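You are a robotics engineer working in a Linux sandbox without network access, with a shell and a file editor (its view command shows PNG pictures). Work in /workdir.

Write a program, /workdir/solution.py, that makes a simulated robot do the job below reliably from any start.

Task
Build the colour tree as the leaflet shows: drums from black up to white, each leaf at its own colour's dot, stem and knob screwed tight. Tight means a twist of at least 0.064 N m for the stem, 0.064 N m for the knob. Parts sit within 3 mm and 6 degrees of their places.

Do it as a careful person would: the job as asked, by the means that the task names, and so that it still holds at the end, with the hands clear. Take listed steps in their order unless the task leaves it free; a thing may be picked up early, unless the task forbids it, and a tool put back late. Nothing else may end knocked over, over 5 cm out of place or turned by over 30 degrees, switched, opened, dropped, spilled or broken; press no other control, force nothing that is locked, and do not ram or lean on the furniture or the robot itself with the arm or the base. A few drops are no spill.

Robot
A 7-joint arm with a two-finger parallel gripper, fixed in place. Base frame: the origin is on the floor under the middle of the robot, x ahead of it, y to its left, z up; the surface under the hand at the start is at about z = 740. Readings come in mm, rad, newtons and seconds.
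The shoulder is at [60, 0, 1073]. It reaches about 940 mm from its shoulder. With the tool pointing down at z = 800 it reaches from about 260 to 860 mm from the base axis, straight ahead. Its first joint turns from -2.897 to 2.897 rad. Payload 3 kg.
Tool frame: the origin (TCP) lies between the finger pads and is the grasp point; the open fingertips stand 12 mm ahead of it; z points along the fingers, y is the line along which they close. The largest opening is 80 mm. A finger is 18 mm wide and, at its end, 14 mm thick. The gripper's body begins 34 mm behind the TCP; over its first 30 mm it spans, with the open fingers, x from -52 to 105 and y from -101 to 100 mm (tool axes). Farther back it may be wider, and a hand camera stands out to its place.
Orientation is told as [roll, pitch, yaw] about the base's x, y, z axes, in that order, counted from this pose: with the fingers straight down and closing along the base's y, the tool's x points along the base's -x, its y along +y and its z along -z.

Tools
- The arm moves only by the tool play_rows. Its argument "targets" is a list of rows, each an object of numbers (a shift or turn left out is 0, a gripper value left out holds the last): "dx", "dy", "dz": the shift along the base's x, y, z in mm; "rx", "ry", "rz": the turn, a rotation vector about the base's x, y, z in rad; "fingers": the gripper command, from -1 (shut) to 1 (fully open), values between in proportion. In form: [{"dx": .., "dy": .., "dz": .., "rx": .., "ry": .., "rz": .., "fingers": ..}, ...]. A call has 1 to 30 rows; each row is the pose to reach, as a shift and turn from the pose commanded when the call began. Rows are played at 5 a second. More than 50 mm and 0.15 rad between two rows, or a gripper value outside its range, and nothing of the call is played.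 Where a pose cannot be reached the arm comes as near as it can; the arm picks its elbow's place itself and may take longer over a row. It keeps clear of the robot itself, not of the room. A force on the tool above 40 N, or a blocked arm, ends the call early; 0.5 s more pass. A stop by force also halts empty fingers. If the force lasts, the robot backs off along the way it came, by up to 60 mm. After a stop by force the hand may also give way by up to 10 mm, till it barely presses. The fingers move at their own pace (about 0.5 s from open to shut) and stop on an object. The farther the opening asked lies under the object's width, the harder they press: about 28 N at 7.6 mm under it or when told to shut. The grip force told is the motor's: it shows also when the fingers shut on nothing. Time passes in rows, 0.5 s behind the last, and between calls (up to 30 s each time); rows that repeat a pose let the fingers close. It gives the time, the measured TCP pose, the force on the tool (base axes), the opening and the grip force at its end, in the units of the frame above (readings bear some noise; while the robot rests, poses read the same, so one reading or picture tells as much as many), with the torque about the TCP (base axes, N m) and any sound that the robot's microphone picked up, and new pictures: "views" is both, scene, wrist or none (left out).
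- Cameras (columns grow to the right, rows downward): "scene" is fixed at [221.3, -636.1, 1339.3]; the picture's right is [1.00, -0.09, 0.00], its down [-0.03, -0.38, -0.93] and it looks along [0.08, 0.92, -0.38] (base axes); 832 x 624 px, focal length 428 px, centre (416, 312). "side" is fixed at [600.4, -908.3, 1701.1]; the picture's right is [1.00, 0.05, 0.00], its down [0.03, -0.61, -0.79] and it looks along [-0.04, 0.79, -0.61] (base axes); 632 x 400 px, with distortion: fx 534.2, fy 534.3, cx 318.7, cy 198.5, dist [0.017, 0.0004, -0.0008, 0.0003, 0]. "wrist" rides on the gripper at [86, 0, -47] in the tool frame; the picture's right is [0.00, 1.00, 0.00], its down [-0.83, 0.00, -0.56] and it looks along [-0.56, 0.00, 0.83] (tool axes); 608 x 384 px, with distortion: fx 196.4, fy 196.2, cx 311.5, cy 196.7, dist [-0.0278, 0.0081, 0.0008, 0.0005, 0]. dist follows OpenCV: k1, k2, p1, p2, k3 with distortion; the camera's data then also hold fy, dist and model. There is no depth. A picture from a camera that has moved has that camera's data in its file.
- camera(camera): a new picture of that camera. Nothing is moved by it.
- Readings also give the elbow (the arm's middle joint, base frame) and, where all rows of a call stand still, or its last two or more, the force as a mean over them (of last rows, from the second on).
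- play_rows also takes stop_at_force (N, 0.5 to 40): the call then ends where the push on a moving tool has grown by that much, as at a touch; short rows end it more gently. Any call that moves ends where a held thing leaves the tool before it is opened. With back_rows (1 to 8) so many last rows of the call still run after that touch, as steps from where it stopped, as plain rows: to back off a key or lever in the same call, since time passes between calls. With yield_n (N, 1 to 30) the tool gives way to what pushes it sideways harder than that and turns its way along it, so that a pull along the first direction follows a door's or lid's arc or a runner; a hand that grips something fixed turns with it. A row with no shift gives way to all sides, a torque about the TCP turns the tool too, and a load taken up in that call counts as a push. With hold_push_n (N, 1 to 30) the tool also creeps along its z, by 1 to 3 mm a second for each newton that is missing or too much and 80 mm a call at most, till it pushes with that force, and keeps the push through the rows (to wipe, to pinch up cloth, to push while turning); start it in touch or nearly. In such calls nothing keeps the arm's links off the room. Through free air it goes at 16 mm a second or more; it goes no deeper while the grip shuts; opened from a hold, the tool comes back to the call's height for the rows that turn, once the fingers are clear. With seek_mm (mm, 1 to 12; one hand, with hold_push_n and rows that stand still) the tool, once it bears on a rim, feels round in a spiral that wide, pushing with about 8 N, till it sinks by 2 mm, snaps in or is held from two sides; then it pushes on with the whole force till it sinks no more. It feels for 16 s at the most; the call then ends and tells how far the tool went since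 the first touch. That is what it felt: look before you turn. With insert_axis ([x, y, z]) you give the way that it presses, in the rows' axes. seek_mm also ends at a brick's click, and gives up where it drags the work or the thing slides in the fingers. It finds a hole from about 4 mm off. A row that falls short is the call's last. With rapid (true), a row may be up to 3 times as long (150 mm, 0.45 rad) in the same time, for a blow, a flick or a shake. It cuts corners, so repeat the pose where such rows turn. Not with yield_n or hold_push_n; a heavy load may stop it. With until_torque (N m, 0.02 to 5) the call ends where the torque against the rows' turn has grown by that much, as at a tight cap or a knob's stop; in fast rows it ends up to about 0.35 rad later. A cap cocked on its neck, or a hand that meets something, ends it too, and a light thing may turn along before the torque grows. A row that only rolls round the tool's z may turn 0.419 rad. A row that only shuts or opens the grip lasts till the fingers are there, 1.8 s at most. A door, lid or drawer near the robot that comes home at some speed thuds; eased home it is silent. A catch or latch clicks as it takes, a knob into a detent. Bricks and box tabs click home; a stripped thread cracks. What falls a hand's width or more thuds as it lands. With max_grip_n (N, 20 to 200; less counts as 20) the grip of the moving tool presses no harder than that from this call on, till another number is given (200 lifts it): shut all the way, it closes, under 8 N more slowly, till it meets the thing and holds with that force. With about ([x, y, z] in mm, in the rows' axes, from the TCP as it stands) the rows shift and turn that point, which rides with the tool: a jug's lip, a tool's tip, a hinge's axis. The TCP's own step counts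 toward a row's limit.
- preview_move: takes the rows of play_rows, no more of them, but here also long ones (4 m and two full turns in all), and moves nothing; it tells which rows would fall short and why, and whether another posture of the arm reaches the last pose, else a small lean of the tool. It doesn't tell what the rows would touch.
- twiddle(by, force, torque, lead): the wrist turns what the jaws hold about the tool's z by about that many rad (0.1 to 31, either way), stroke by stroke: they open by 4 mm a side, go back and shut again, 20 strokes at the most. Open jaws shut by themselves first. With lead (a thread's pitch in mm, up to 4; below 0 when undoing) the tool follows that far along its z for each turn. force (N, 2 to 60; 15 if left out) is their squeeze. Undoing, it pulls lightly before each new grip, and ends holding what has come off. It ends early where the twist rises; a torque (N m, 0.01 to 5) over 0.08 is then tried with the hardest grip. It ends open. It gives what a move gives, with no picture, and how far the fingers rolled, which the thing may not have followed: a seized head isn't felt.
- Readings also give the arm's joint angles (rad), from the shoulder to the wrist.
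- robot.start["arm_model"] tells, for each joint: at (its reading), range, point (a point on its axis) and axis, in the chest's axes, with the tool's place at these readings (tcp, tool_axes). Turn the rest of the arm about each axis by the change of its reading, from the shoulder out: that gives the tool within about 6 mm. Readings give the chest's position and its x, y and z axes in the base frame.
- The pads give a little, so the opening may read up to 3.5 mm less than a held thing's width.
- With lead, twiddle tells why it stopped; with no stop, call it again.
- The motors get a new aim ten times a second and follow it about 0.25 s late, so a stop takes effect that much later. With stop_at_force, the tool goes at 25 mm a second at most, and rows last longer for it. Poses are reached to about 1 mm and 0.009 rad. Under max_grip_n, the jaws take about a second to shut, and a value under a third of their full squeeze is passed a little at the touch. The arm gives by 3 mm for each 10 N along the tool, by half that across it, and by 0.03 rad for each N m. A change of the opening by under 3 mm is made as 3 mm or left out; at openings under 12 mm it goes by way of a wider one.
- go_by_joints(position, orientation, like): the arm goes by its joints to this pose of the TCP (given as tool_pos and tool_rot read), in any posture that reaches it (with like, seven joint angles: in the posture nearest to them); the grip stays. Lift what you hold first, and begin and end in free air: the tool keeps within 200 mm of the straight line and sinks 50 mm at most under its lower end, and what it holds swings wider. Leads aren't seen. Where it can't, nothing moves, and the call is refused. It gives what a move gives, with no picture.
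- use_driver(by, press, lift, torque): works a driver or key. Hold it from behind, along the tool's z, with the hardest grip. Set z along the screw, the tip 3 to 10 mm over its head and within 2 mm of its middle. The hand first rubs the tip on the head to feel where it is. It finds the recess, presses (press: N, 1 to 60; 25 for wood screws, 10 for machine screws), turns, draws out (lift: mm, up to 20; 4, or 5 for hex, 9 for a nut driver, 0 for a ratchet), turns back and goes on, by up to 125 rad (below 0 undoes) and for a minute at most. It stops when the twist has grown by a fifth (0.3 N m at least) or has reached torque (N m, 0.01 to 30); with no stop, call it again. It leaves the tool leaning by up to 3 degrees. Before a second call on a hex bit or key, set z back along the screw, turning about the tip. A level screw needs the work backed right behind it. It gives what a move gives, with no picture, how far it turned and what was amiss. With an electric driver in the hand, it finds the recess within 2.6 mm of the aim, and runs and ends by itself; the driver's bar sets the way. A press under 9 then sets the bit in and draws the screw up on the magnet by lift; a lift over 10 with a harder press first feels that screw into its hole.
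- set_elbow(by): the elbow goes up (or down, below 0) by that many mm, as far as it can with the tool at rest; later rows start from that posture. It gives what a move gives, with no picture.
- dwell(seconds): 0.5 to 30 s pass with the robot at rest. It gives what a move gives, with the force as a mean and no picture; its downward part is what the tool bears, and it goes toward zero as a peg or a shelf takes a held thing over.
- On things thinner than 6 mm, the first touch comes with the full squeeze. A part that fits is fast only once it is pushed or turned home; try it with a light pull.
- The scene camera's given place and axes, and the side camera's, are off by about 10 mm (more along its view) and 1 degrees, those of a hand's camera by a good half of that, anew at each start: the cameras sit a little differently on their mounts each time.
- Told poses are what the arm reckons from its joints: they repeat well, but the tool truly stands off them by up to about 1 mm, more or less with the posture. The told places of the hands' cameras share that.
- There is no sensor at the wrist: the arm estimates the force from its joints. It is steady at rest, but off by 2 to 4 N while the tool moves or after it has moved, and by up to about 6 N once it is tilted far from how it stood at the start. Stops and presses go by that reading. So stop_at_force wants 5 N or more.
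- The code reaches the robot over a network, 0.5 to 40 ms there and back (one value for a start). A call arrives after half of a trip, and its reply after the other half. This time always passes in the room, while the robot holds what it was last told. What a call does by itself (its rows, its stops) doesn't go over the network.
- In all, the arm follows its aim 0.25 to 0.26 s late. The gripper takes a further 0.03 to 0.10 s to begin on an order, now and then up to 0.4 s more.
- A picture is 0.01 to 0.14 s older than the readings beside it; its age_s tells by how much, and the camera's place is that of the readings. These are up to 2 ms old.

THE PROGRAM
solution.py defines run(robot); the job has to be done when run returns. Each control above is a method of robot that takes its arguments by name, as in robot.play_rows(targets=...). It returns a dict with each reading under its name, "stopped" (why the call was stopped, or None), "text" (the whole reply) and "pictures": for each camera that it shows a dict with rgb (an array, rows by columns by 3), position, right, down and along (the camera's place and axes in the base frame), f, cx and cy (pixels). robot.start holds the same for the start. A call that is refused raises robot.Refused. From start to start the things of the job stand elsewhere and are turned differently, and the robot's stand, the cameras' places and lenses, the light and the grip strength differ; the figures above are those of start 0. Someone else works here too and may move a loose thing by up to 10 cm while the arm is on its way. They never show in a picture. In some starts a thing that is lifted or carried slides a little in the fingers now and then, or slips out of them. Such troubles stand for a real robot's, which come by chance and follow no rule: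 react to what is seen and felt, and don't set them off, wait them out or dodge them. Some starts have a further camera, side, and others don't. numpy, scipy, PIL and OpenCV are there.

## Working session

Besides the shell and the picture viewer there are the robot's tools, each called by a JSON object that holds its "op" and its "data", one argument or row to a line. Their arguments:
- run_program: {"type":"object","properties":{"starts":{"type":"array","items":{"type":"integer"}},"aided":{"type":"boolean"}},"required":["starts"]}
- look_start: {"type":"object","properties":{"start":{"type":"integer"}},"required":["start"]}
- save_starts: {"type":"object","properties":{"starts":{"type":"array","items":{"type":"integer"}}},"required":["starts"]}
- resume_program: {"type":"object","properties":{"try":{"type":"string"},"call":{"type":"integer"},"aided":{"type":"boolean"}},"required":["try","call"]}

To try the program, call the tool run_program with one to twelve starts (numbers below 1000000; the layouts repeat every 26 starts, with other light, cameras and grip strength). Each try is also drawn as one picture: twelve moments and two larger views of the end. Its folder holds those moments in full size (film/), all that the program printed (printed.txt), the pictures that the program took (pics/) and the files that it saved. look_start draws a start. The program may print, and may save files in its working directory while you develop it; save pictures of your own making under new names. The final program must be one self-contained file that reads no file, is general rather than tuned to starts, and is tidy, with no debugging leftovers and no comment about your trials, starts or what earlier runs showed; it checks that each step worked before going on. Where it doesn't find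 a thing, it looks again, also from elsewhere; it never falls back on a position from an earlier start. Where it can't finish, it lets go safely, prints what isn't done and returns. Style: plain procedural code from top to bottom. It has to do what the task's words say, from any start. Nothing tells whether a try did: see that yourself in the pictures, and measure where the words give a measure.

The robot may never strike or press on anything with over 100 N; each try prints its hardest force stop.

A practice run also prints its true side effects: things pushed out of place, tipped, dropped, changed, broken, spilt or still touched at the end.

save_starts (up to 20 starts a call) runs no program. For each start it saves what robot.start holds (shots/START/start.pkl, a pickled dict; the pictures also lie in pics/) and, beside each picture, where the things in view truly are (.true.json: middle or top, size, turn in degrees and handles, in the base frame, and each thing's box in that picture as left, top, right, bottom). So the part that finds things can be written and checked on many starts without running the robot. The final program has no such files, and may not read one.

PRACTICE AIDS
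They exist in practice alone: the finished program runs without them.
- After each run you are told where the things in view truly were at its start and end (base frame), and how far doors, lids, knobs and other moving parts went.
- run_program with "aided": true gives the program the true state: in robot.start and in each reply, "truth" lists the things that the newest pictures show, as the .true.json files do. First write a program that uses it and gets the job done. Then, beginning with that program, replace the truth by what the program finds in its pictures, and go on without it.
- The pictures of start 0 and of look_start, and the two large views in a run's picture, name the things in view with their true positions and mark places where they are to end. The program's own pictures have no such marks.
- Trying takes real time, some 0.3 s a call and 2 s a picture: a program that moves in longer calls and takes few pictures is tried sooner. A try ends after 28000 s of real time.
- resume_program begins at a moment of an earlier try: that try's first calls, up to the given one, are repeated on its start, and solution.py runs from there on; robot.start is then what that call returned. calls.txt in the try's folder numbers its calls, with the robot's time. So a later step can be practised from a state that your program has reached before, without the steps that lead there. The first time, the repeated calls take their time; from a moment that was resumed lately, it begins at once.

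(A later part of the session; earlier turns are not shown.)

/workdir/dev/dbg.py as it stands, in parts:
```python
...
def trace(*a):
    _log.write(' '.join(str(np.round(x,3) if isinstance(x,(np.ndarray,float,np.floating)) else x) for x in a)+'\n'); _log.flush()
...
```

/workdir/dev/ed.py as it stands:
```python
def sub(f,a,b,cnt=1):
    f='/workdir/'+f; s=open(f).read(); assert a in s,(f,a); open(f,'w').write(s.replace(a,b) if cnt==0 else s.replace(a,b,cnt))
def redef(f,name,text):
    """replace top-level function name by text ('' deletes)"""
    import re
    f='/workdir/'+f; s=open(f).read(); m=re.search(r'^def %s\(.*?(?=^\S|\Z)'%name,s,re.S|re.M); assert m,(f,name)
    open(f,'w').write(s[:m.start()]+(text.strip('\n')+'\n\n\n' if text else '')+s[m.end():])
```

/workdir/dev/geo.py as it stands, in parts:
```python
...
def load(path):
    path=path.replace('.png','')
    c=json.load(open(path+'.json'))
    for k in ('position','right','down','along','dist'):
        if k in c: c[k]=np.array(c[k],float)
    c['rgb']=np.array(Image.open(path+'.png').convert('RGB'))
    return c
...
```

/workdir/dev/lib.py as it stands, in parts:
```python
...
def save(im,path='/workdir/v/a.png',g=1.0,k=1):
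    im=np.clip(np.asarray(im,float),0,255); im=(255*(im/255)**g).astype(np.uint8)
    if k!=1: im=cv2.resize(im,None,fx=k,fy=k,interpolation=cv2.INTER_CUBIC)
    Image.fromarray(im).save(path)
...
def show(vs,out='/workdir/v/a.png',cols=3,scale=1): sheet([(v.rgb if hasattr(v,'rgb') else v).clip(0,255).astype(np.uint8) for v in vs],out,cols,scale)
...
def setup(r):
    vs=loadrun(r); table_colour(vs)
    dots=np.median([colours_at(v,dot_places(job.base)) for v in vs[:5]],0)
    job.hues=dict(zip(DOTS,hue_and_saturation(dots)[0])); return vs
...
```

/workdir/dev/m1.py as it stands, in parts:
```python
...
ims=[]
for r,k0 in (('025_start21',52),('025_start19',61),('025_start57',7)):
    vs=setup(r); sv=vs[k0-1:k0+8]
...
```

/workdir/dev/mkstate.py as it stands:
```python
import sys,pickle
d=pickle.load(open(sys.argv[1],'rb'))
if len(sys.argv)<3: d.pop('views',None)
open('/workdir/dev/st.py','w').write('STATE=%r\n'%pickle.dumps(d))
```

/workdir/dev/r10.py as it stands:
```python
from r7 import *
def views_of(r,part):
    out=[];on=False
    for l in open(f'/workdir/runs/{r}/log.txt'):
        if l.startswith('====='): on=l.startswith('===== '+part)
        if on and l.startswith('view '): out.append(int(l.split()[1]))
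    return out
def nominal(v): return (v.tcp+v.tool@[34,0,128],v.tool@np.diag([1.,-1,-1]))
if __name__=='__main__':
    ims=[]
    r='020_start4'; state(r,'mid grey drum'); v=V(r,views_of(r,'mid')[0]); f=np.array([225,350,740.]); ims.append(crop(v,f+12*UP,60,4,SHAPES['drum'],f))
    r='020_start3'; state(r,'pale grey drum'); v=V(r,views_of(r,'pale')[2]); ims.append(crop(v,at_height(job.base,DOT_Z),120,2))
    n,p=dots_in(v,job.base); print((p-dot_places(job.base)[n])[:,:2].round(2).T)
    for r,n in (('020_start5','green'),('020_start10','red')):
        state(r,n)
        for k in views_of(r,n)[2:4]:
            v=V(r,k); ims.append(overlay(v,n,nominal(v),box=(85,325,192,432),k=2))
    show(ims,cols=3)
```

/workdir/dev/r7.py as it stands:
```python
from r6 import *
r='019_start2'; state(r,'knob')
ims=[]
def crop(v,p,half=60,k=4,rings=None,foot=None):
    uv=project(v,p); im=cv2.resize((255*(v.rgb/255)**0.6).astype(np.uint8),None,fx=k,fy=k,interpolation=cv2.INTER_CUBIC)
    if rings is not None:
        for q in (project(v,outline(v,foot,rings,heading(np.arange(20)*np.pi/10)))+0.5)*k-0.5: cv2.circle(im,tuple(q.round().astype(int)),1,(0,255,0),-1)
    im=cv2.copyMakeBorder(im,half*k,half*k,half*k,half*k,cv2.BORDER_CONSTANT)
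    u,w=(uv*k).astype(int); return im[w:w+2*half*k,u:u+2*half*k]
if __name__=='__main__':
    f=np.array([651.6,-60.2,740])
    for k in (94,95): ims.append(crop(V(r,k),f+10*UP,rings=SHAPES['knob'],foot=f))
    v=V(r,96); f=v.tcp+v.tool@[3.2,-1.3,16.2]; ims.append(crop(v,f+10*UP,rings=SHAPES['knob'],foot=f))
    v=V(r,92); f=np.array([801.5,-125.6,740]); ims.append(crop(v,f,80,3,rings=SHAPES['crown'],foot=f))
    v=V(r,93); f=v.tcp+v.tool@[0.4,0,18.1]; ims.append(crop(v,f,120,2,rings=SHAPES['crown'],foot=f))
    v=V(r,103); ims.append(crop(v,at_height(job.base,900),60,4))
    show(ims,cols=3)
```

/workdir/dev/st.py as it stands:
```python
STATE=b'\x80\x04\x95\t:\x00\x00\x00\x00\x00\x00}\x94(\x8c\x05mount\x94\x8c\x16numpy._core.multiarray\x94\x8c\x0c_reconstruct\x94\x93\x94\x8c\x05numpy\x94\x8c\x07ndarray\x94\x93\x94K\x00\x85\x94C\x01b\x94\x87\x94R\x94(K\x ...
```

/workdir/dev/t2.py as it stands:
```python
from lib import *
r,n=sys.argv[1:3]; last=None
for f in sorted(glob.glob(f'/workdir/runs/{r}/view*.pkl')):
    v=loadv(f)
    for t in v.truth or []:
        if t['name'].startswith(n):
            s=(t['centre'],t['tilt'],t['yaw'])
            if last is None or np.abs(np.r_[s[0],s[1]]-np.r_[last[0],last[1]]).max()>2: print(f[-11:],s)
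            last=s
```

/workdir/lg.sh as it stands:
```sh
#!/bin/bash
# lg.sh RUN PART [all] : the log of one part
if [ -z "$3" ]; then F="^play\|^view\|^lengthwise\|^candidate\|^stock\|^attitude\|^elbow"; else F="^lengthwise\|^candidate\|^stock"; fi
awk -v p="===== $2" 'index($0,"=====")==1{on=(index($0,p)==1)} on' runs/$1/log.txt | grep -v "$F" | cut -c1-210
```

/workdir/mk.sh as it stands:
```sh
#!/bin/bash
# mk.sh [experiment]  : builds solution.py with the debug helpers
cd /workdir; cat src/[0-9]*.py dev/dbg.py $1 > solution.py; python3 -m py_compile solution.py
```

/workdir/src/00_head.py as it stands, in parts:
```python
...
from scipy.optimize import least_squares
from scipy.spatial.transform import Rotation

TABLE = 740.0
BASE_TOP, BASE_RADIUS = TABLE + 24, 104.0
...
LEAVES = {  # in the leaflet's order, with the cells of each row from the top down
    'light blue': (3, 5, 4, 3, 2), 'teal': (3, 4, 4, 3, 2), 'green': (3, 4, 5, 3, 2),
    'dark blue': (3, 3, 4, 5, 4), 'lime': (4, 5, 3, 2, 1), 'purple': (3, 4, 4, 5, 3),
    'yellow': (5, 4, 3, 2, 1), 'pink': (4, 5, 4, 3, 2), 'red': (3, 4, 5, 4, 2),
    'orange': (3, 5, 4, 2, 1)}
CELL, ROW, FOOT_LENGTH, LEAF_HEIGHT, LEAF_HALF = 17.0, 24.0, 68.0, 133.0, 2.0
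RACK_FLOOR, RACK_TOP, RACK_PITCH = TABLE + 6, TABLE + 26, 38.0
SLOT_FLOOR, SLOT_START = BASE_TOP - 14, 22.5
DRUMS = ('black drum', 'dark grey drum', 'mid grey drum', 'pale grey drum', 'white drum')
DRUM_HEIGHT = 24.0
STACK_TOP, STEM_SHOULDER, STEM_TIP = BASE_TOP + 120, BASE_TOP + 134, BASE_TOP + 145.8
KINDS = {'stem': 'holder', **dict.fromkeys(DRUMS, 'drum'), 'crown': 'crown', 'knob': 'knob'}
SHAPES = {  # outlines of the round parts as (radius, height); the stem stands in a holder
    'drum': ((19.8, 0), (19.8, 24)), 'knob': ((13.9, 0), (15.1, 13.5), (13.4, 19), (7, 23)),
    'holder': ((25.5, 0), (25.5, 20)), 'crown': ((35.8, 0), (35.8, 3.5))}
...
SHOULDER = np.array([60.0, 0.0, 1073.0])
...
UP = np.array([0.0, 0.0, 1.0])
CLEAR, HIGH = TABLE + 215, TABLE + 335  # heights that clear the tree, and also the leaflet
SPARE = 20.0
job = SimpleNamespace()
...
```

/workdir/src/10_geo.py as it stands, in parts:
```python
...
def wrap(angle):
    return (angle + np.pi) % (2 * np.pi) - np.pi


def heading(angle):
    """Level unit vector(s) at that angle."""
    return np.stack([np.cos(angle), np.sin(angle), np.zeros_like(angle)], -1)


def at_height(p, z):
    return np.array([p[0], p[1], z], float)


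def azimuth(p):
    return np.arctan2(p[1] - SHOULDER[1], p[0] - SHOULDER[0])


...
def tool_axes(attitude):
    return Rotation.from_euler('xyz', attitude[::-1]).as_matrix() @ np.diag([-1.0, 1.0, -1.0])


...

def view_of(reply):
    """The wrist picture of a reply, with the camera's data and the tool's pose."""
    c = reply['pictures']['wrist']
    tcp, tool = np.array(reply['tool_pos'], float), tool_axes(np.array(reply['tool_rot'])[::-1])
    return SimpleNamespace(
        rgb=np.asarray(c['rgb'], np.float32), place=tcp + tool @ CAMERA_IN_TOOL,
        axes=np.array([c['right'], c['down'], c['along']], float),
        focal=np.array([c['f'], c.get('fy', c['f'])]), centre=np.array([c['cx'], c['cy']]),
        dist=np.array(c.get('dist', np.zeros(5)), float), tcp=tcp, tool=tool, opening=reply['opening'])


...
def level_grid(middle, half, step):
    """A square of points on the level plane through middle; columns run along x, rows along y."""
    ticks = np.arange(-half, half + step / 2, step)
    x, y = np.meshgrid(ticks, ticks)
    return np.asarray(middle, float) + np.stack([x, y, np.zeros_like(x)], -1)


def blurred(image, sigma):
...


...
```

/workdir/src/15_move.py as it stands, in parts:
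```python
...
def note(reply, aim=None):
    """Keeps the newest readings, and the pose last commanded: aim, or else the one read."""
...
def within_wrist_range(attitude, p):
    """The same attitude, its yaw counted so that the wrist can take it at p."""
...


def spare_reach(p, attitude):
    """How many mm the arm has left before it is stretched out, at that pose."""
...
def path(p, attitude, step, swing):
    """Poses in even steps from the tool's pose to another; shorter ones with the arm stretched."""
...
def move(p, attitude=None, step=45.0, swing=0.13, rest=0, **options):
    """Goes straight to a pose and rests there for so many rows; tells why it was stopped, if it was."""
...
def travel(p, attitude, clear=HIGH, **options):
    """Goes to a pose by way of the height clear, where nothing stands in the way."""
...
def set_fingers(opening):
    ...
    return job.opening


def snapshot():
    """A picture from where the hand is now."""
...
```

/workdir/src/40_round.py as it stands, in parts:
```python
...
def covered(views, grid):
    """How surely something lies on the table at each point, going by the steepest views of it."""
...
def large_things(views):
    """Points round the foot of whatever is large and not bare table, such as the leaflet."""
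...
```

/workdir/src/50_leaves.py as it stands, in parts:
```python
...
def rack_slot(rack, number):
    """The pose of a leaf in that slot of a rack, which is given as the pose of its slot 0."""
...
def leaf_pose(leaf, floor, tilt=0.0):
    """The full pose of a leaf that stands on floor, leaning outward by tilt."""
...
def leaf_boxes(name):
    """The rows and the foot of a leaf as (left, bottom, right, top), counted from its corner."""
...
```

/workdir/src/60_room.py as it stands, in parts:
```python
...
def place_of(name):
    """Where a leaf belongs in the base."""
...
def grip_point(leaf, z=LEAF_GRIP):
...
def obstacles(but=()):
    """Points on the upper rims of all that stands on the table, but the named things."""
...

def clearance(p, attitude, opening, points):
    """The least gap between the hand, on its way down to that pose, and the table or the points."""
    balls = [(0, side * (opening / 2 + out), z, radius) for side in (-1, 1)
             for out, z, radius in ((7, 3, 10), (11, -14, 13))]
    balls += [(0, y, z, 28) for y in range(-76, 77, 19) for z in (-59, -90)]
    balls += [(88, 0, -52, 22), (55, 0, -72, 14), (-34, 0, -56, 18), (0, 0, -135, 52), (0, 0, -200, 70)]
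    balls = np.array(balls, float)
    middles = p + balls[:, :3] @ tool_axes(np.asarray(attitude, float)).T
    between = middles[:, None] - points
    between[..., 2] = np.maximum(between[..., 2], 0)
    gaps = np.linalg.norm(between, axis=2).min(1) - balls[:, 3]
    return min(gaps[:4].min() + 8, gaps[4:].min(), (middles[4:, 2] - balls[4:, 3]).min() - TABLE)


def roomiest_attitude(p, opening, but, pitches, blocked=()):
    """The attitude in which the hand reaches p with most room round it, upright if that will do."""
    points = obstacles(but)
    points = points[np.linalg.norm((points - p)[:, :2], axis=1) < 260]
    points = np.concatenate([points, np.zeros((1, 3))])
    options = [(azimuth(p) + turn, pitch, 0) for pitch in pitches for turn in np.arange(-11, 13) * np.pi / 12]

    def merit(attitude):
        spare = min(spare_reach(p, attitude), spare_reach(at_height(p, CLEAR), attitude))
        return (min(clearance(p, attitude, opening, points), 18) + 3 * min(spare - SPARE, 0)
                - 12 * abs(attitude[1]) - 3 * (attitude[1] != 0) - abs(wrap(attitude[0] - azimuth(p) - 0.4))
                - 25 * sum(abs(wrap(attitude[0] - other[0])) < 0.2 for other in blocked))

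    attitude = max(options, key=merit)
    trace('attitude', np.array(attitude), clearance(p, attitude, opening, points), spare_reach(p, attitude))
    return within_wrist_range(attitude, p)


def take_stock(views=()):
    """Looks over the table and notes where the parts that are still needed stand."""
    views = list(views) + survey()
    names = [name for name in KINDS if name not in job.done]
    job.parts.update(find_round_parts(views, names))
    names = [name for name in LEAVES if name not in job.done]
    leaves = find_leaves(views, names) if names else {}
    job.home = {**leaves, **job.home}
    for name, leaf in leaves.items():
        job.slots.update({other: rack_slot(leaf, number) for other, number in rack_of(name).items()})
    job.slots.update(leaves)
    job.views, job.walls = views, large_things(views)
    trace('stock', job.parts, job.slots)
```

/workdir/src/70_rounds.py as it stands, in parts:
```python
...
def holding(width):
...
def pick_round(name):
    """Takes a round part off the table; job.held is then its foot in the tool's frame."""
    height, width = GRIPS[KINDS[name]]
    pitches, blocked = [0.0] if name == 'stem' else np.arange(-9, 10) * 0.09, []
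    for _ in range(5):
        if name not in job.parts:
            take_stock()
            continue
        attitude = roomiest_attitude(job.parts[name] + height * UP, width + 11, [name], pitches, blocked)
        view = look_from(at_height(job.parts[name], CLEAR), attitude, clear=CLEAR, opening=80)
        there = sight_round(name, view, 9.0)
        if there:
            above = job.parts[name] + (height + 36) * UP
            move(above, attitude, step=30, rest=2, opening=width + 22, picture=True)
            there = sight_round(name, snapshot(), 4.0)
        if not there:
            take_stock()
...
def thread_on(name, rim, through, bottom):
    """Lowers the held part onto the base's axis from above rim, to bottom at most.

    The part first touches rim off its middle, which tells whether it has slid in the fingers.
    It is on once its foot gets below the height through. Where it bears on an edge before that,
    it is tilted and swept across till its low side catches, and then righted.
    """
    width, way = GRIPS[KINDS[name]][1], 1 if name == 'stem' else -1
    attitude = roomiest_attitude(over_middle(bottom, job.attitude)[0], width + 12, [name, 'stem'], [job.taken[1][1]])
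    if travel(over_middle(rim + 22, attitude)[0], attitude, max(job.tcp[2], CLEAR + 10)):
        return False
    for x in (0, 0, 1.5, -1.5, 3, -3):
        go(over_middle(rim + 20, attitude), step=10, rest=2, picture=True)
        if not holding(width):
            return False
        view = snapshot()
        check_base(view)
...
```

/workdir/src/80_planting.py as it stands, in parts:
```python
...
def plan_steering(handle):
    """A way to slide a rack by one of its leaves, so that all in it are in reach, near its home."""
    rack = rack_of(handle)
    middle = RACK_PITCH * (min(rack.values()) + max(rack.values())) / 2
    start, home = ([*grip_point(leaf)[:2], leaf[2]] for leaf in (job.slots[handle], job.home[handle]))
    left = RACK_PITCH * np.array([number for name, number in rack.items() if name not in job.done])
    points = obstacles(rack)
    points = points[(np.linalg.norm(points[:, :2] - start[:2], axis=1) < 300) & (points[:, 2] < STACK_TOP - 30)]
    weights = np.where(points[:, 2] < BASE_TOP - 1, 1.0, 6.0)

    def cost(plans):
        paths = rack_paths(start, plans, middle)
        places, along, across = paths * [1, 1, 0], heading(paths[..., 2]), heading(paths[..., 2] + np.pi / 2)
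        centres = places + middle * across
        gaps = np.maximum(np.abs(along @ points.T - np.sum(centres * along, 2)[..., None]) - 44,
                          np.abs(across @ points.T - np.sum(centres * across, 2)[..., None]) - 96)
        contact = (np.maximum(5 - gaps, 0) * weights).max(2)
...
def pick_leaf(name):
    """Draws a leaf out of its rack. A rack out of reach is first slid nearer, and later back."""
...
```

```bash
cd /workdir && cat runs/026_start57/calls.txt | cut -c1-150 | sed -n '1,60p' | awk '{print $1,$2,$3,$4,$5}' | tr '\n' ';' | cut -c1-2500; echo; grep -n "stock" runs/026_start57/log.txt | cut -c1-1500; grep -n "^play" runs/026_start57/log.txt | sed -n '30,42p' | cut -c1-160
```

```text
1 1.0 s play_rows ;2 4.2 s play_rows ;3 5.6 s go_by_joints ;4 6.7 s play_rows ;5 12.8 s play_rows ;6 14.6 s go_by_joints ;7 15.7 s play_rows ;8 18.1 s play_rows ;9 19.4 s go_by_joints ;10 20.5 s play_rows ;11 22.6 s play_rows ;12 23.8 s play_rows ;13 25.9 s play_rows ;14 27.1 s play_rows ;15 29.8 s play_rows ;16 30.9 s play_rows ;17 33.9 s play_rows ;18 38.7 s play_rows ;19 39.8 s play_rows ;20 41.5 s play_rows ;21 43.0 s go_by_joints ;22 44.1 s play_rows ;23 46.6 s play_rows ;24 48.5 s play_rows ;25 50.3 s play_rows ;26 51.6 s play_rows ;27 53.4 s play_rows ;28 54.7 s play_rows ;29 58.2 s play_rows ;30 60.3 s play_rows ;31 62.2 s play_rows ;32 63.1 s play_rows ;33 64.5 s go_by_joints ;34 65.8 s play_rows ;35 67.8 s play_rows ;36 68.9 s play_rows ;37 70.8 s play_rows ;38 71.9 s play_rows ;39 105.4 s play_rows ;40 106.9 s play_rows ;41 108.3 s go_by_joints ;42 109.6 s play_rows ;43 110.5 s play_rows ;44 112.8 s play_rows ;45 114.0 s play_rows ;46 115.3 s play_rows ;47 117.0 s play_rows ;48 117.8 s play_rows ;49 121.8 s play_rows ;50 123.3 s play_rows ;51 125.0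 s go_by_joints ;52 126.7 s play_rows ;53 128.4 s play_rows ;54 129.4 s play_rows ;55 130.5 s play_rows ;56 132.5 s dwell ;57 133.2 s play_rows ;58 134.4 s play_rows ;59 135.7 s play_rows ;60 136.8 s play_rows ;

64:stock {'black drum': array([626.5862691 ,  60.60956127, 740.        ]), 'dark grey drum': array([394.0862691 , 257.30956127, 740.        ]), 'mid grey drum': array([184.0862691 , 457.20956127, 740.        ]), 'pale grey drum': array([489.3862691 , 159.20956127, 740.        ]), 'white drum': array([316.0862691 , 384.60956127, 740.        ]), 'knob': array([833.1862691 ,  69.60956127, 740.        ]), 'stem': array([231.5862691 , 534.70956127, 740.        ]), 'crown': array([704.8862691 , -37.89043873, 740.        ])} {'light blue': array([471.66707942, 535.02019956,   3.49427067]), 'lime': array([484.79274416, 499.35905929,   3.49427067]), 'pink': array([458.54141469, 570.68133983,   3.49427067]), 'orange': array([445.41574996, 606.3424801 ,   3.49427067]), 'green': array([432.29008523, 642.00362037,   3.49427067]), 'teal': array([780.62852975, 208.57024104,   3.44113327]), 'dark blue': array([803.05470911, 135.95435794,   3.44113327]), 'purple': array([758.20235039, 281.18612415,   3.44113327]), 'yellow': array([791.84161943, 172.26229949,   3.44113327]), 'red': array([769.41544007, 244.87818259,   3.44113327])}
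49:play [ 595.9 -161.4 1074.7] [-0.294  0.115  0.   ] err [-0.4   -0.209 -0.3  ] F [0.9, 2.6, -3.1] 80.0  t 67.8 q3 -0.122
50:play [ 596.2 -161.1 1074.6] [-0.291  0.115  0.   ] err [-0.1    0.091 -0.4  ] F [0.7, 2.6, -2.9] 80.0  t 68.9 q3 -0.122
52:play [ 497.7   47.8 1075. ] [0.108 0.117 0.   ] err [0.265 0.36  0.   ] F [2.0, 1.8, -1.0] 80.0  t 70.8 q3 0.075
53:play [ 498.    47.4 1075.1] [0.108 0.119 0.002] err [ 0.565 -0.04   0.1  ] F [1.9, 2.0, -1.1] 80.0  t 71.9 q3 0.075
65:play [437.6 521.2 954.9] [0.356 0.003 0.002] err [ 0.656 -1.04  -0.1  ] F [0.4, 1.4, -1.1] 80.0  t 105.4 q3 0.454
66:play [437.6 521.4 964.8] [0.354 0.003 0.002] err [ 0.     0.2   -0.292] F [0.6, 2.3, -1.2] 80.0  t 106.9 q3 0.457
68:play [436.3 522.3 914.7] [0.35  0.002 0.   ] err [-0.644  0.06  -0.3  ] F [0.4, 1.9, -1.5] 29.6  t 109.6 q3 0.045
71:play [439.  522.3 896.4] [0.349 0.001 0.   ] err [-0.133  0.215  0.4  ] F [-1.8, 2.6, -0.3] 16.8  t 110.5 q3 0.045
72:play [439.2 522.3 863.7] [0.358 0.003 0.   ] err [ 0.067  0.215 -0.3  ] F [1.2, 0.7, -1.9] 16.8  t 112.8 q3 0.045
73:play [438.6 522.1 891.6] [0.358 0.003 0.   ] err [-0.533  0.015 -0.4  ] F [1.4, 1.8, -2.0] 3.6  t 115.3 q3 0.051
74:play [ 438.9  521.8 1011.4] [0.358 0.003 0.   ] err [ 0.3 -0.3 -0.2] F [0.5, 0.2, -2.6] 3.6  t 117.0 q3 0.065
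75:play [ 438.5  521.8 1039.3] [ 0.36   0.005 -0.002] err [-0.4  0.  -0.7] F [1.1, 0.9, -4.6] 3.6  t 117.8 q3 0.068
76:play [ 470.8  -89.2 1040.3] [-0.003  0.     0.   ] err [0.8 0.8 0.3] F [0.6, -0.1, -3.4] 3.6  t 121.8 q3 -0.527
```

```bash
cd /workdir/dev && cat > m4.py <<'E'
from r10 import *
import lib
from scipy.ndimage import distance_transform_edt
vs=setup('026_start57')
vars(job).update(pickle.load(open('/workdir/runs/026_start57/state_a.pkl','rb')))
g=level_grid(at_height(job.base,TABLE),450,5.)
c=blurred(covered(job.views,g),1)
blocked=c>0.45
from scipy.spatial import cKDTree
d=np.minimum(distance_transform_edt(~blocked)*5, cKDTree(obstacles()[:,:2]).query(g[...,:2])[0])
d[np.linalg.norm((g-at_height(job.base,TABLE)),axis=2)<BASE_RADIUS]=0
r=np.linalg.norm((g-SHOULDER)[...,:2],axis=2)
dd=d*(r<720)
k=np.unravel_index(dd.argmax(),dd.shape); print(g[k],dd[k],job.base)
im=np.stack([c*255,d*2,(r<720)*80],-1)[::-1]
save(im,k=4)
E
python3 m4.py
```

```text
[238.586 697.01  740.   ] 130.384048104053 [558.586 347.01    0.16 ]
```

View /workdir/v/a.png

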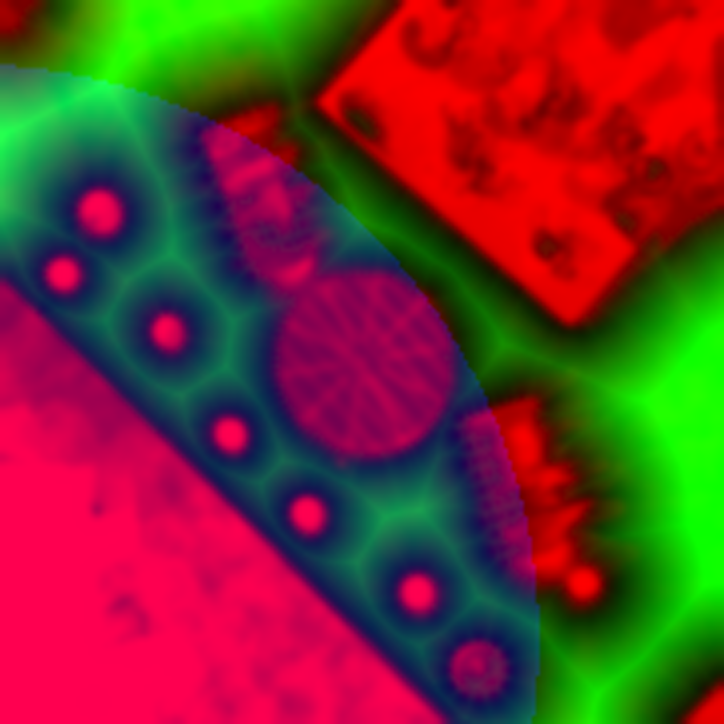

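```bash
cd /workdir && cat >> dev/dbg.py <<'E'
def tr(name):
    for t in job.reply.get('truth') or []:
        if t['name'].startswith(name): return t
def say(tag,name='light blue'):
    snapshot(); t=tr(name); print(tag, t and (t['centre'],t['tilt'],t['yaw'],t['foot_top_z']), 'open',job.opening,'tcp',job.tcp,'att',job.attitude.round(3))
    return t
def resume(robot):
    vars(job).update(_pk.loads(STATE)); job.robot=robot; note(robot.start)
E
cat > dev/x30.py <<'E'
def run(robot):
    resume(robot)
    pick_leaf('light blue')
    P=np.array([170.,660,TABLE+118]); A=np.array([1.4,0,0])
    for roll in (0,0.012,-0.012,0.022,-0.022,0.032,0.05):
        a=A+[0,0,roll]
        travel(P+15*UP,a,1040 if roll==0 else 870)
        st=move(P-6*UP,a,step=3,stop_at_force=6)
        z=job.tcp[2]
        if not st: print('no touch'); break
        move(at_height(job.tcp,TABLE+118),a,rest=1)
        set_fingers(30); note(robot.dwell(seconds=1.5),job.aim)
        say('roll %.3f z %.1f'%(roll,z))
        set_fingers(0)
        if not holding(4): break
        move(job.tcp+12*UP)
    set_fingers(80); move(at_height(job.tcp,960)); t=say('end'); print(t)
E
python3 dev/mkstate.py runs/026_start57/state_a.pkl && ./mk.sh "dev/st.py dev/x30.py"
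```

```text
(no output)
```

{"op": "resume_program", "data": {
  "try": "026_start57",
  "call": 38,
  "aided": true
}}

```text
start 57: the program ran to its end; ended at 168 s after 77 calls; force stops 0; side effects: none; picture: runs/027_start57/film.png
truly, at the start (base frame, mm): red colour leaf middle [731.0, 231.0, 813.0], turned -162.0 degrees; orange colour leaf middle [407.0, 591.0, 813.0], turned -160.0 degrees; yellow colour leaf middle [754.0, 159.0, 813.0], turned -162.0 degrees; lime colour leaf middle [447.0, 484.0, 813.0], turned -160.0 degrees; green colour leaf middle [394.0, 626.0, 813.0], turned -160.0 degrees; teal colour leaf middle [750.0, 197.0, 813.0], turned -162.0 degrees; light blue colour leaf middle [434.0, 520.0, 813.0], turned -160.0 degrees; dark blue colour leaf middle [765.0, 122.0, 813.0], turned -162.0 degrees; purple colour leaf middle [719.0, 267.0, 813.0], turned -162.0 degrees; pink colour leaf middle [421.0, 555.0, 813.0], turned -160.0 degrees; black drum middle [626.0, 60.0, 752.0], turned 68.0 degrees; dark grey drum middle [394.0, 257.0, 752.0], turned -56.0 degrees; mid grey drum middle [185.0, 457.0, 752.0], turned -148.0 degrees; pale grey drum middle [489.0, 159.0, 752.0], turned -176.0 degrees; white drum middle [316.0, 384.0, 752.0], turned -127.0 degrees; crown disc middle [705.0, -39.0, 747.0], turned 4.0 degrees
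truly, at the end (base frame, mm): red colour leaf middle [731.0, 231.0, 813.0], turned -162.0 degrees; orange colour leaf middle [407.0, 591.0, 813.0], turned -160.0 degrees; yellow colour leaf middle [754.0, 159.0, 813.0], turned -162.0 degrees; lime colour leaf middle [447.0, 484.0, 813.0], turned -160.0 degrees; green colour leaf middle [394.0, 626.0, 813.0], turned -160.0 degrees; teal colour leaf middle [750.0, 197.0, 813.0], turned -162.0 degrees; light blue colour leaf middle [221.0, 646.0, 742.0], turned -101.0 degrees; dark blue colour leaf middle [765.0, 122.0, 813.0], turned -162.0 degrees; purple colour leaf middle [719.0, 267.0, 813.0], turned -162.0 degrees; pink colour leaf middle [421.0, 555.0, 813.0], turned -160.0 degrees; black drum middle [626.0, 60.0, 752.0], turned 68.0 degrees; dark grey drum middle [394.0, 257.0, 752.0], turned -56.0 degrees; mid grey drum middle [185.0, 457.0, 752.0], turned -148.0 degrees; pale grey drum middle [489.0, 159.0, 752.0], turned -176.0 degrees; white drum middle [316.0, 384.0, 752.0], turned -127.0 degrees; crown disc middle [705.0, -39.0, 747.0], turned 4.0 degrees
roll 0.000 z 858.5 ([177.0, 653.0, 806.0], 6, -100.0, [740.0, 873.0]) open 30.4 tcp [170.  659.6 857.9] att [1.393 0.    0.   ]
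roll 0.012 z 857.9 ([168.0, 654.0, 807.0], 0, -100.0, [740.0, 873.0]) open 30.4 tcp [170.3 659.4 858. ] att [1.403 0.    0.014]
roll -0.012 z 857.8 ([163.0, 656.0, 806.0], 7, -100.0, [740.0, 873.0]) open 30.4 tcp [169.8 660.5 857.8] att [ 1.395  0.    -0.012]
roll 0.022 z 857.9 ([176.0, 653.0, 806.0], 8, -100.0, [740.0, 873.0]) open 30.4 tcp [170.4 660.  857.9] att [1.395 0.002 0.028]
roll -0.022 z 858.0 ([163.0, 656.0, 806.0], 7, -100.0, [740.0, 873.0]) open 30.4 tcp [169.7 660.5 858. ] att [ 1.4   -0.002 -0.023]
roll 0.032 z 857.9 ([175.0, 652.0, 806.0], 8, -100.0, [740.0, 873.0]) open 30.4 tcp [170.  659.4 857.9] att [1.4   0.002 0.028]
roll 0.050 z 858.1 ([174.0, 655.0, 806.0], 9, -100.0, [740.0, 872.0]) open 30.4 tcp [170.7 660.6 858.2] att [ 1.4   -0.006  0.054]
end ([221.0, 646.0, 742.0], 90, -101.0, [740.0, 744.0]) open 80.0 tcp [169.2 659.9 960.4] att [ 1.4   -0.006  0.054]
{'name': 'light blue colour leaf', 'centre': [221.0, 646.0, 742.0], 'size': [85.0, 4.0, 133.0], 'yaw': -101.0, 'tilt': 90, 'foot_top_z': [740.0, 744.0]}
```

```bash
cd /workdir && cp -r src dev/src_bak3 && ./lg.sh 025_start60 "black drum" all | grep -v "^view\|^play\|^elbow" | cut -c1-200 | head -40; cd dev; python3 t2.py 025_start60 black; python3 t2.py 025_start60 purple; grep "^stock" ../runs/025_start60/log.txt | sed -n 3p | cut -c1-1300; grep ^base ../runs/025_start60/log.txt | head -2
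```

```text
===== black drum 228.8
attitude [0.626 0.    0.   ] 43.905 119.874
true black drum [731.0, 68.0, 752.0] [  0.7  -0.8 203.1] tilt 0 yaw 55.0 [740.0, 764.0]
sight black drum [730.678  68.325 740.   ] [-0.5 -0.7  0. ] 0.486
true black drum [731.0, 68.0, 752.0] [ 0.6 -0.6 39. ] tilt 0 yaw 55.0 [740.0, 764.0]
sight black drum [730.578  68.325 740.   ] [-0.1  0.   0. ] 0.482
held black drum [ 0.106  0.    15.   ] 39.6
true black drum [783.0, -12.0, 754.0] [-234.5 -342.3  294.2] tilt 174 yaw 12.0 [740.0, 769.0]
true black drum [783.0, -12.0, 754.0] [   7.6 -604.6  324.9] tilt 174 yaw 12.0 [740.0, 769.0]
true black drum [783.0, -12.0, 754.0] [ 388.5 -715.4  370.1] tilt 174 yaw 12.0 [740.0, 769.0]
true black drum [783.0, -12.0, 754.0] [ 325.5 -649.2  363.6] tilt 174 yaw 12.0 [740.0, 769.0]
true black drum [783.0, -12.0, 754.0] [ 140.9 -515.5  340. ] tilt 174 yaw 12.0 [740.0, 769.0]
true black drum [783.0, -12.0, 754.0] [ -58.5 -136.4  316.9] tilt 174 yaw 12.0 [740.0, 769.0]
true black drum [783.0, -12.0, 754.0] [-65.2  91.3 316.1] tilt 174 yaw 12.0 [740.0, 769.0]
true black drum [783.0, -12.0, 754.0] [-142.5  285.6  306.5] tilt 174 yaw 12.0 [740.0, 769.0]
true black drum [783.0, -12.0, 754.0] [-318.9    5.7  285.4] tilt 174 yaw 12.0 [740.0, 769.0]
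attitude [1.557 0.    0.   ] 17.673 71.224
true black drum [783.0, -12.0, 754.0] [  0.7   2.  201.3] tilt 174 yaw 12.0 [740.0, 769.0]
sight black drum [783.192 -10.571 740.   ] [-0.9 -0.3  0. ] 0.364
true black drum [783.0, -12.0, 754.0] [ 1.6  0.5 37.2] tilt 174 yaw 12.0 [740.0, 769.0]
sight black drum [784.092  -9.771 740.   ] [0.9 0.8 0. ] 0.248
held black drum [ 0.1    0.    14.601] 38.0
attitude [0.999 0.    0.   ] 87.759 124.577
true black drum [778.0, 143.0, 752.0] [-299.5 -202.2  289.8] tilt 0 yaw -128.0 [740.0, 764.0]
true black drum [778.0, 143.0, 752.0] [-117.4 -513.6  311.5] tilt 0 yaw -128.0 [740.0, 764.0]
true black drum [778.0, 143.0, 752.0] [ 230.8 -691.   352.5] tilt 0 yaw -128.0 [740.0, 764.0]
true black drum [778.0, 143.0, 752.0] [ 195.6 -574.   346.9] tilt 0 yaw -128.0 [740.0, 764.0]
true black drum [778.0, 143.0, 752.0] [  37.7 -399.7  331.3] tilt 0 yaw -128.0 [740.0, 764.0]
true black drum [778.0, 143.0, 752.0] [-80.8  15.1 315.4] tilt 0 yaw -128.0 [740.0, 764.0]
true black drum [778.0, 143.0, 752.0] [-38.9 246.1 320. ] tilt 0 yaw -128.0 [740.0, 764.0]
true black drum [778.0, 143.0, 752.0] [-73.4 424.3 318.6] tilt 0 yaw -128.0 [740.0, 764.0]
true black drum [778.0, 143.0, 752.0] [-309.6  162.5  288.5] tilt 0 yaw -128.0 [740.0, 764.0]
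attitude [3.339 0.36  0.   ] -4.494 119.572
true black drum [778.0, 143.0, 752.0] [-71.6  -0.1 189.8] tilt 0 yaw -128.0 [740.0, 764.0]
sight black drum [778.192 142.929 740.   ] [ 0.3 -1.   0. ] 0.349
true black drum [778.0, 143.0, 752.0] [-14.1  -1.   36.3] tilt 0 yaw -128.0 [740.0, 764.0]
sight black drum [778.092 142.529 740.   ] [-0.1 -0.4  0. ] 0.24
held black drum [-5.403  0.    14.957] 38.5
attitude [0.999 0.36  0.   ] 92.238 55.918
true black drum [665.0, 312.0, 942.0] [-1.7  0.1  3.5] tilt 0 yaw 98.0 [930.0, 954.0]
view001.pkl ([731.0, 68.0, 752.0], 0, 55.0)
view021.pkl ([783.0, -12.0, 754.0], 174, 12.0)
view032.pkl ([778.0, 143.0, 752.0], 0, -128.0)
view043.pkl ([665.0, 312.0, 942.0], 0, 98.0)
view044.pkl ([665.0, 310.0, 776.0], 0, 98.0)
view001.pkl ([811.0, 203.0, 813.0], 0, -150.0)
view042.pkl ([813.0, 203.0, 815.0], 35, -151.0)
view043.pkl ([738.0, 162.0, 778.0], 110, 30.0)
stock {'black drum': array([777.89193378, 143.92871543, 740.        ]), 'dark grey drum': array([439.79193378, 301.42871543, 740.        ]), 'mid grey drum': array([479.29193378, 372.52871543, 740.        ]), 'pale grey drum': array([603.29193378, 133.82871543, 740.        ]), 'white drum': array([379.59193378, 465.82871543, 740.        ]), 'knob': array([915.09193378,   1.32871543, 740.        ]), 'stem': array([330.17798392, 546.22546228, 740.        ]), 'crown': array([800.59193378, -59.07128457, 740.        ])} {'light blue': array([566.55212584, 533.57365309,   3.96948774]), 'green': array([482.59007884, 610.68639305,   3.96948774]), 'lime': array([594.53947484, 507.86940644,   3.96948774]), 'pink': array([538.56477684, 559.27789974,   3.96948774]), 'orange': array([510.57742784, 584.98214639,   3.96948774]), 'teal': array([883.6327989 , 158.56063943,   3.64959977]), 'dark blue': array([920.60201109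,  92.15824979,   3.64959977]), 'purple': array([846.66358671, 224.96302907,   3.64959977]), 'yellow': array([902.11740499, 125.35944461,   3.64959977]), 'red': array([865.1481928 , 191.76183425,   3.64959977])}
base [664.792 311.329   0.16 ] [-0.086 -0.297 -0.   ] 10 10 0.06
base [664.495 310.093   0.144] [-0.297 -1.236 -0.016] 8 8 0.046
```

View /workdir/runs/025_start19/film.png

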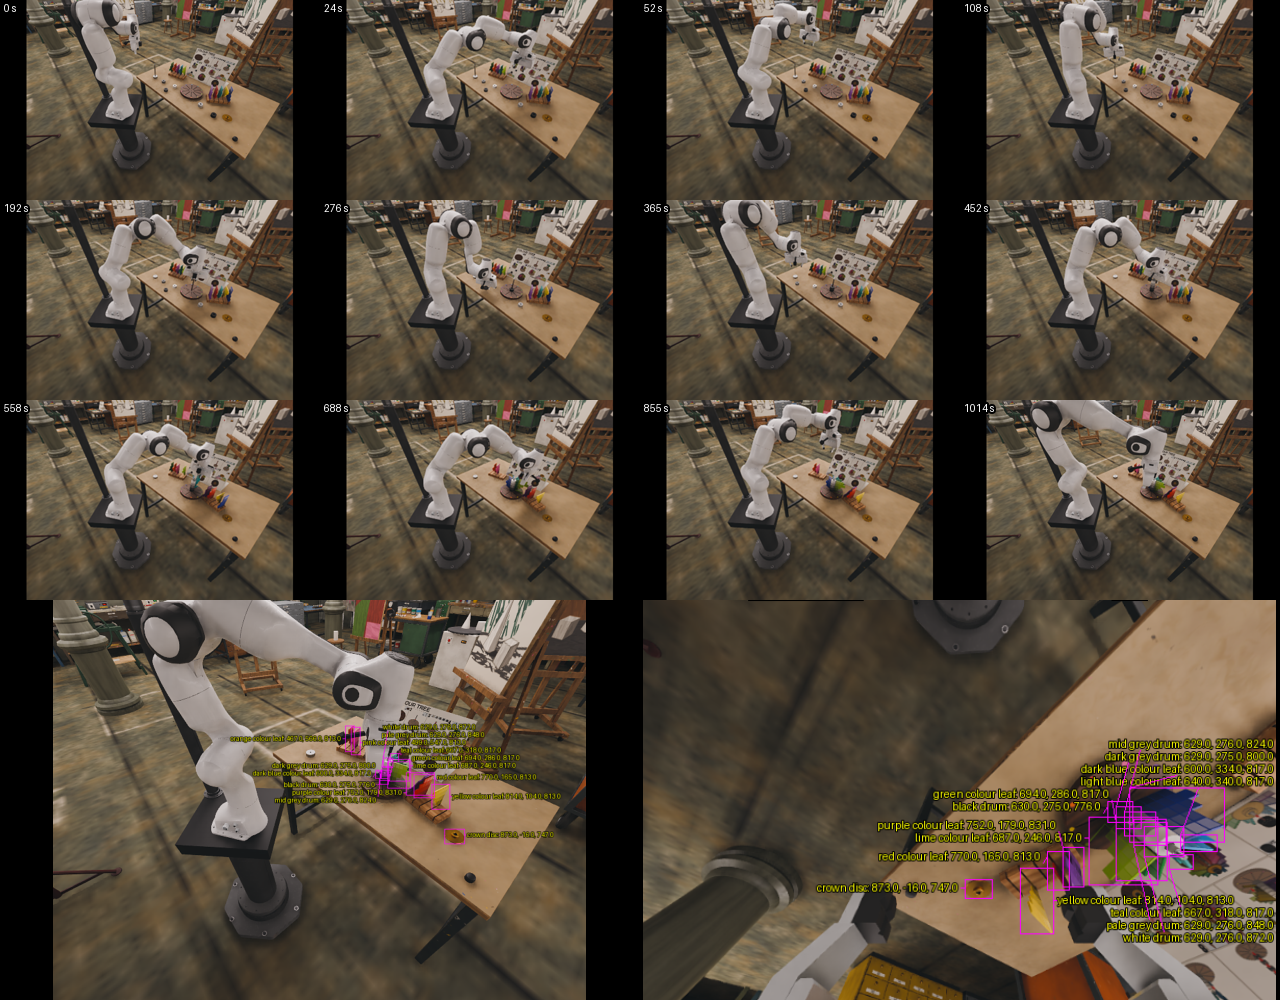

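```bash
cd /workdir && ls dev/src_bak3 && diff -rq src dev/src_bak3; cd dev && cat > m5.py <<'E'
from r10 import *
import lib
lib.trace=lambda *a:None
ims=[]
for r,k0 in (('025_start21',52),('025_start19',61),('025_start57',7),('025_start60',7),('025_start62',7),('025_start66',7)):
    vs=setup(r); sv=vs[k0-1:k0+8]
    g=level_grid(at_height(job.base,TABLE),600,4.)
    c=blurred(covered(sv,g),2)
    w=large_things(sv)
    im=np.repeat(255*c[...,None],3,2)
    ij=((w-g[0,0])/4).round().astype(int); im[ij[:,1],ij[:,0]]=(255,0,0)
    ims.append(im[::-1])
show(ims,cols=3,scale=1.4)
E
python3 m5.py
```

```text
00_head.py
10_geo.py
15_move.py
20_base.py
30_survey.py
40_round.py
50_leaves.py
60_room.py
70_rounds.py
80_planting.py
90_main.py
```

View /workdir/v/a.png

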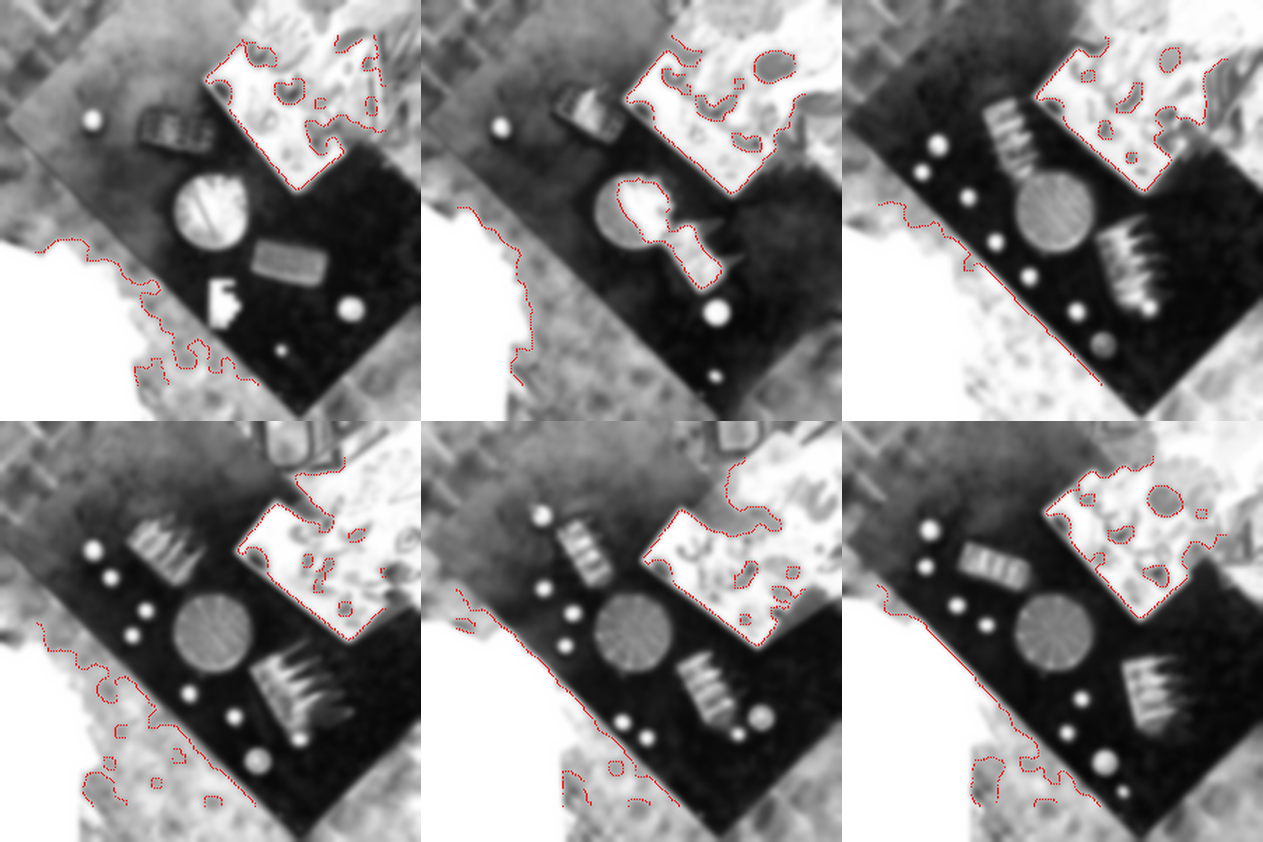

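```bash
cd /workdir && python3 - <<'E'
import sys; sys.path.insert(0,'/workdir/dev')
from ed import *
sub('src/00_head.py','from scipy.spatial.transform import Rotation','from scipy.spatial import cKDTree\nfrom scipy.spatial.transform import Rotation')
redef('src/40_round.py','large_things','''
def find_leaflet(views):
    """Points on the leaflet, which is the large thing behind the base and slants back from its foot."""
    middle = at_height(job.base, TABLE)
    grid = level_grid(middle, 500, 4.0)
    others = cKDTree([job.base[:2], *(grip_point(slot)[:2] for slot in job.slots.values())])
    solid = (blurred(covered(views, grid), 2) > 0.7) & ((grid - middle) @ heading(azimuth(middle)) > 0)
    solid &= (others.query(grid[..., :2])[0] > 55) & (np.linalg.norm(grid - middle, axis=2) > 125)
    solid = solid.astype(np.uint8)
    for operation, size in ((cv2.MORPH_CLOSE, 5), (cv2.MORPH_OPEN, 7), (cv2.MORPH_CLOSE, 15)):
        solid = cv2.morphologyEx(solid, operation, cv2.getStructuringElement(cv2.MORPH_ELLIPSE, (size, size)))
    _, labels, sizes, _ = cv2.connectedComponentsWithStats(solid)
    solid *= sizes[labels, cv2.CC_STAT_AREA] > 2000
    height = 3 * 4 * cv2.distanceTransform(solid, cv2.DIST_L2, 5)[::2, ::2]
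    return (grid[::2, ::2] + height[..., None] * UP)[(height > 0) & (height < 290)]
''')
redef('src/60_room.py','obstacles','''
def disc(middle, radius):
    return np.concatenate([middle + r * heading(np.arange(0, 2 * np.pi, 5 / r)) for r in np.arange(radius, 1, -6)])


def obstacles(but=()):
    """Points on the tops of all that stands on the table, but the named things."""
    points = [disc(at_height(job.base, BASE_TOP), BASE_RADIUS + 1), job.leaflet]
    for name, foot in job.parts.items():
        if name not in but and (name not in job.done or name == 'stem'):
            radius, height = np.max(SHAPES[KINDS[name]], 0)
            points.append(disc(foot + height * UP, radius))
    if 'stem' not in but:
        points.append(disc(at_height(job.base if 'stem' in job.done else job.parts['stem'], STEM_TIP), 5.5))
        points.append(disc(at_height(job.base, BASE_TOP + DRUM_HEIGHT * len(set(DRUMS) & set(job.done))), 20))
    for name, slot in job.slots.items():
        if name not in but or 'rack' not in but:
            points += [at_height(rack_slot(slot, side), RACK_TOP) + np.linspace(-8, 76, 15)[:, None] * heading(slot[2])
                       for side in np.linspace(-0.5, 0.5, 7)]
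        if name in job.done or name not in but:
            pose = leaf_pose(place_of(name), SLOT_FLOOR) if name in job.done else leaf_pose(slot, RACK_FLOOR)
            points += [placed(pose, [(x, y, top) for x in np.arange(right, left - 1, -CELL / 4) for y in (-2, 2)])
                       for left, _, right, top in leaf_boxes(name)[:4]]
    return np.concatenate(points)


def room_without(but):
    """The obstacles as solid columns, in a form that tells the distance to the nearest."""
    tops = obstacles(but)
    layers = [tops - depth * UP for depth in np.arange(0, 150, 6)]
    return cKDTree(np.concatenate([layer[layer[:, 2] > TABLE] for layer in layers]))
''')
redef('src/60_room.py','clearance','''
def clearances(room, places, tools, opening):
    """For each pose, the least gaps that the fingers and the rest of the hand leave to the room."""
    fingers = [(x, side * (opening / 2 + out), z, radius) for side in (-1, 1) for x, out, z, radius in FINGER]
    balls = np.array([*fingers, *HAND], float)
    middles = np.asarray(places)[:, None] + balls[:, :3] @ np.swapaxes(tools, 1, 2)
    gaps = np.minimum(room.query(middles, distance_upper_bound=100)[0], 100) - balls[:, 3]
    body = np.minimum(gaps, middles[..., 2] - balls[:, 3] - TABLE)
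    return gaps[:, :len(fingers)].min(1), body[:, len(fingers):].min(1)
''')
redef('src/60_room.py','roomiest_attitude','''
def roomiest_attitude(p, opening, but, pitches, blocked=()):
    """The attitude in which the hand reaches p with most room round it, upright if that will do, and that room."""
    options = np.array([(azimuth(p) + turn, pitch, 0) for pitch in pitches for turn in np.arange(-22, 26) * np.pi / 24])
    fingers, body = clearances(room_without(but), [p] * len(options), tool_axes(options), opening)
    gaps = np.minimum(fingers + 6, body)
    spare = np.array([min(spare_reach(p, option), spare_reach(at_height(p, CLEAR), option)) for option in options])
    yaw, pitch = options.T[:2]
    merit = (np.minimum(gaps, 18) + 3 * np.minimum(spare - SPARE, 0) - 12 * np.abs(pitch) - 3 * (pitch != 0)
             - np.abs(wrap(yaw - azimuth(p) - 0.4)) - 25 * sum(np.abs(wrap(yaw - other[0])) < 0.2 for other in blocked))
    best = merit.argmax()
    trace('attitude', options[best], gaps[best], spare[best])
    return within_wrist_range(options[best], p), min(gaps[best], spare[best])
''')
sub('src/10_geo.py',"Rotation.from_euler('xyz', attitude[::-1])","Rotation.from_euler('xyz', np.asarray(attitude, float)[..., ::-1])")
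sub('src/10_geo.py','''def view_of(''','''def placed(pose, points):
    """Points given in the frame of a pose (origin, axes), as they lie in the room."""
    return pose[0] + np.asarray(points, float) @ pose[1].T


def view_of(''')
sub('src/00_head.py','''UP = np''','''FINGER = [(x, out, z, 5) for x in (-4, 4) for out in (5, 9) for z in (7, 0)] + [(0, 10, -10, 10), (0, 13, -22, 13)]
HAND = [(0, y, z, 28) for y in range(-76, 77, 19) for z in (-59, -90)] + [  # balls (x, y, z, radius)
    (88, 0, -52, 22), (55, 0, -72, 14), (-34, 0, -56, 18), (0, 0, -135, 52), (0, 0, -200, 70)]
UP = np''')
sub('src/60_room.py','job.views, job.walls = views, large_things(views)','job.views, job.leaflet = views, find_leaflet(views)')
sub('src/60_room.py','def take_stock(views=()):','def take_stock(views=(), but=None):')
sub('src/60_room.py','names = [name for name in LEAVES if name not in job.done]','names = [name for name in LEAVES if name not in job.done and name != but]')
sub('src/70_rounds.py',"attitude = roomiest_attitude(job.parts[name]","attitude, gap = roomiest_attitude(job.parts[name]")
sub('src/70_rounds.py',"[job.taken[1][1]])","[job.taken[1][1]])[0]",0)
sub('src/80_planting.py',"points = obstacles(rack)","points = np.unique(np.round(obstacles([*rack, 'rack']) / [8, 8, 1]) * [8, 8, 1], axis=0)")
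sub('src/80_planting.py',"weights = np.where(points[:, 2] < BASE_TOP - 1, 1.0, 6.0)","weights = np.where(points[:, 2] < BASE_TOP - 1, 1.0, 6.0)")
E
grep -n "SHAPES = " -A3 src/00_head.py
```

```text
37:SHAPES = {  # outlines of the round parts as (radius, height); the stem stands in a holder
38-    'drum': ((19.8, 0), (19.8, 24)), 'knob': ((13.9, 0), (15.1, 13.5), (13.4, 19), (7, 23)),
39-    'holder': ((25.5, 0), (25.5, 20)), 'crown': ((35.8, 0), (35.8, 3.5))}
40-CIRCLES = {'drum': ((19.8, 24), (6.2, 24)), 'crown': ((14, 14), (6.3, 14)), 'knob': (), 'holder': ()}  # edges on top
```

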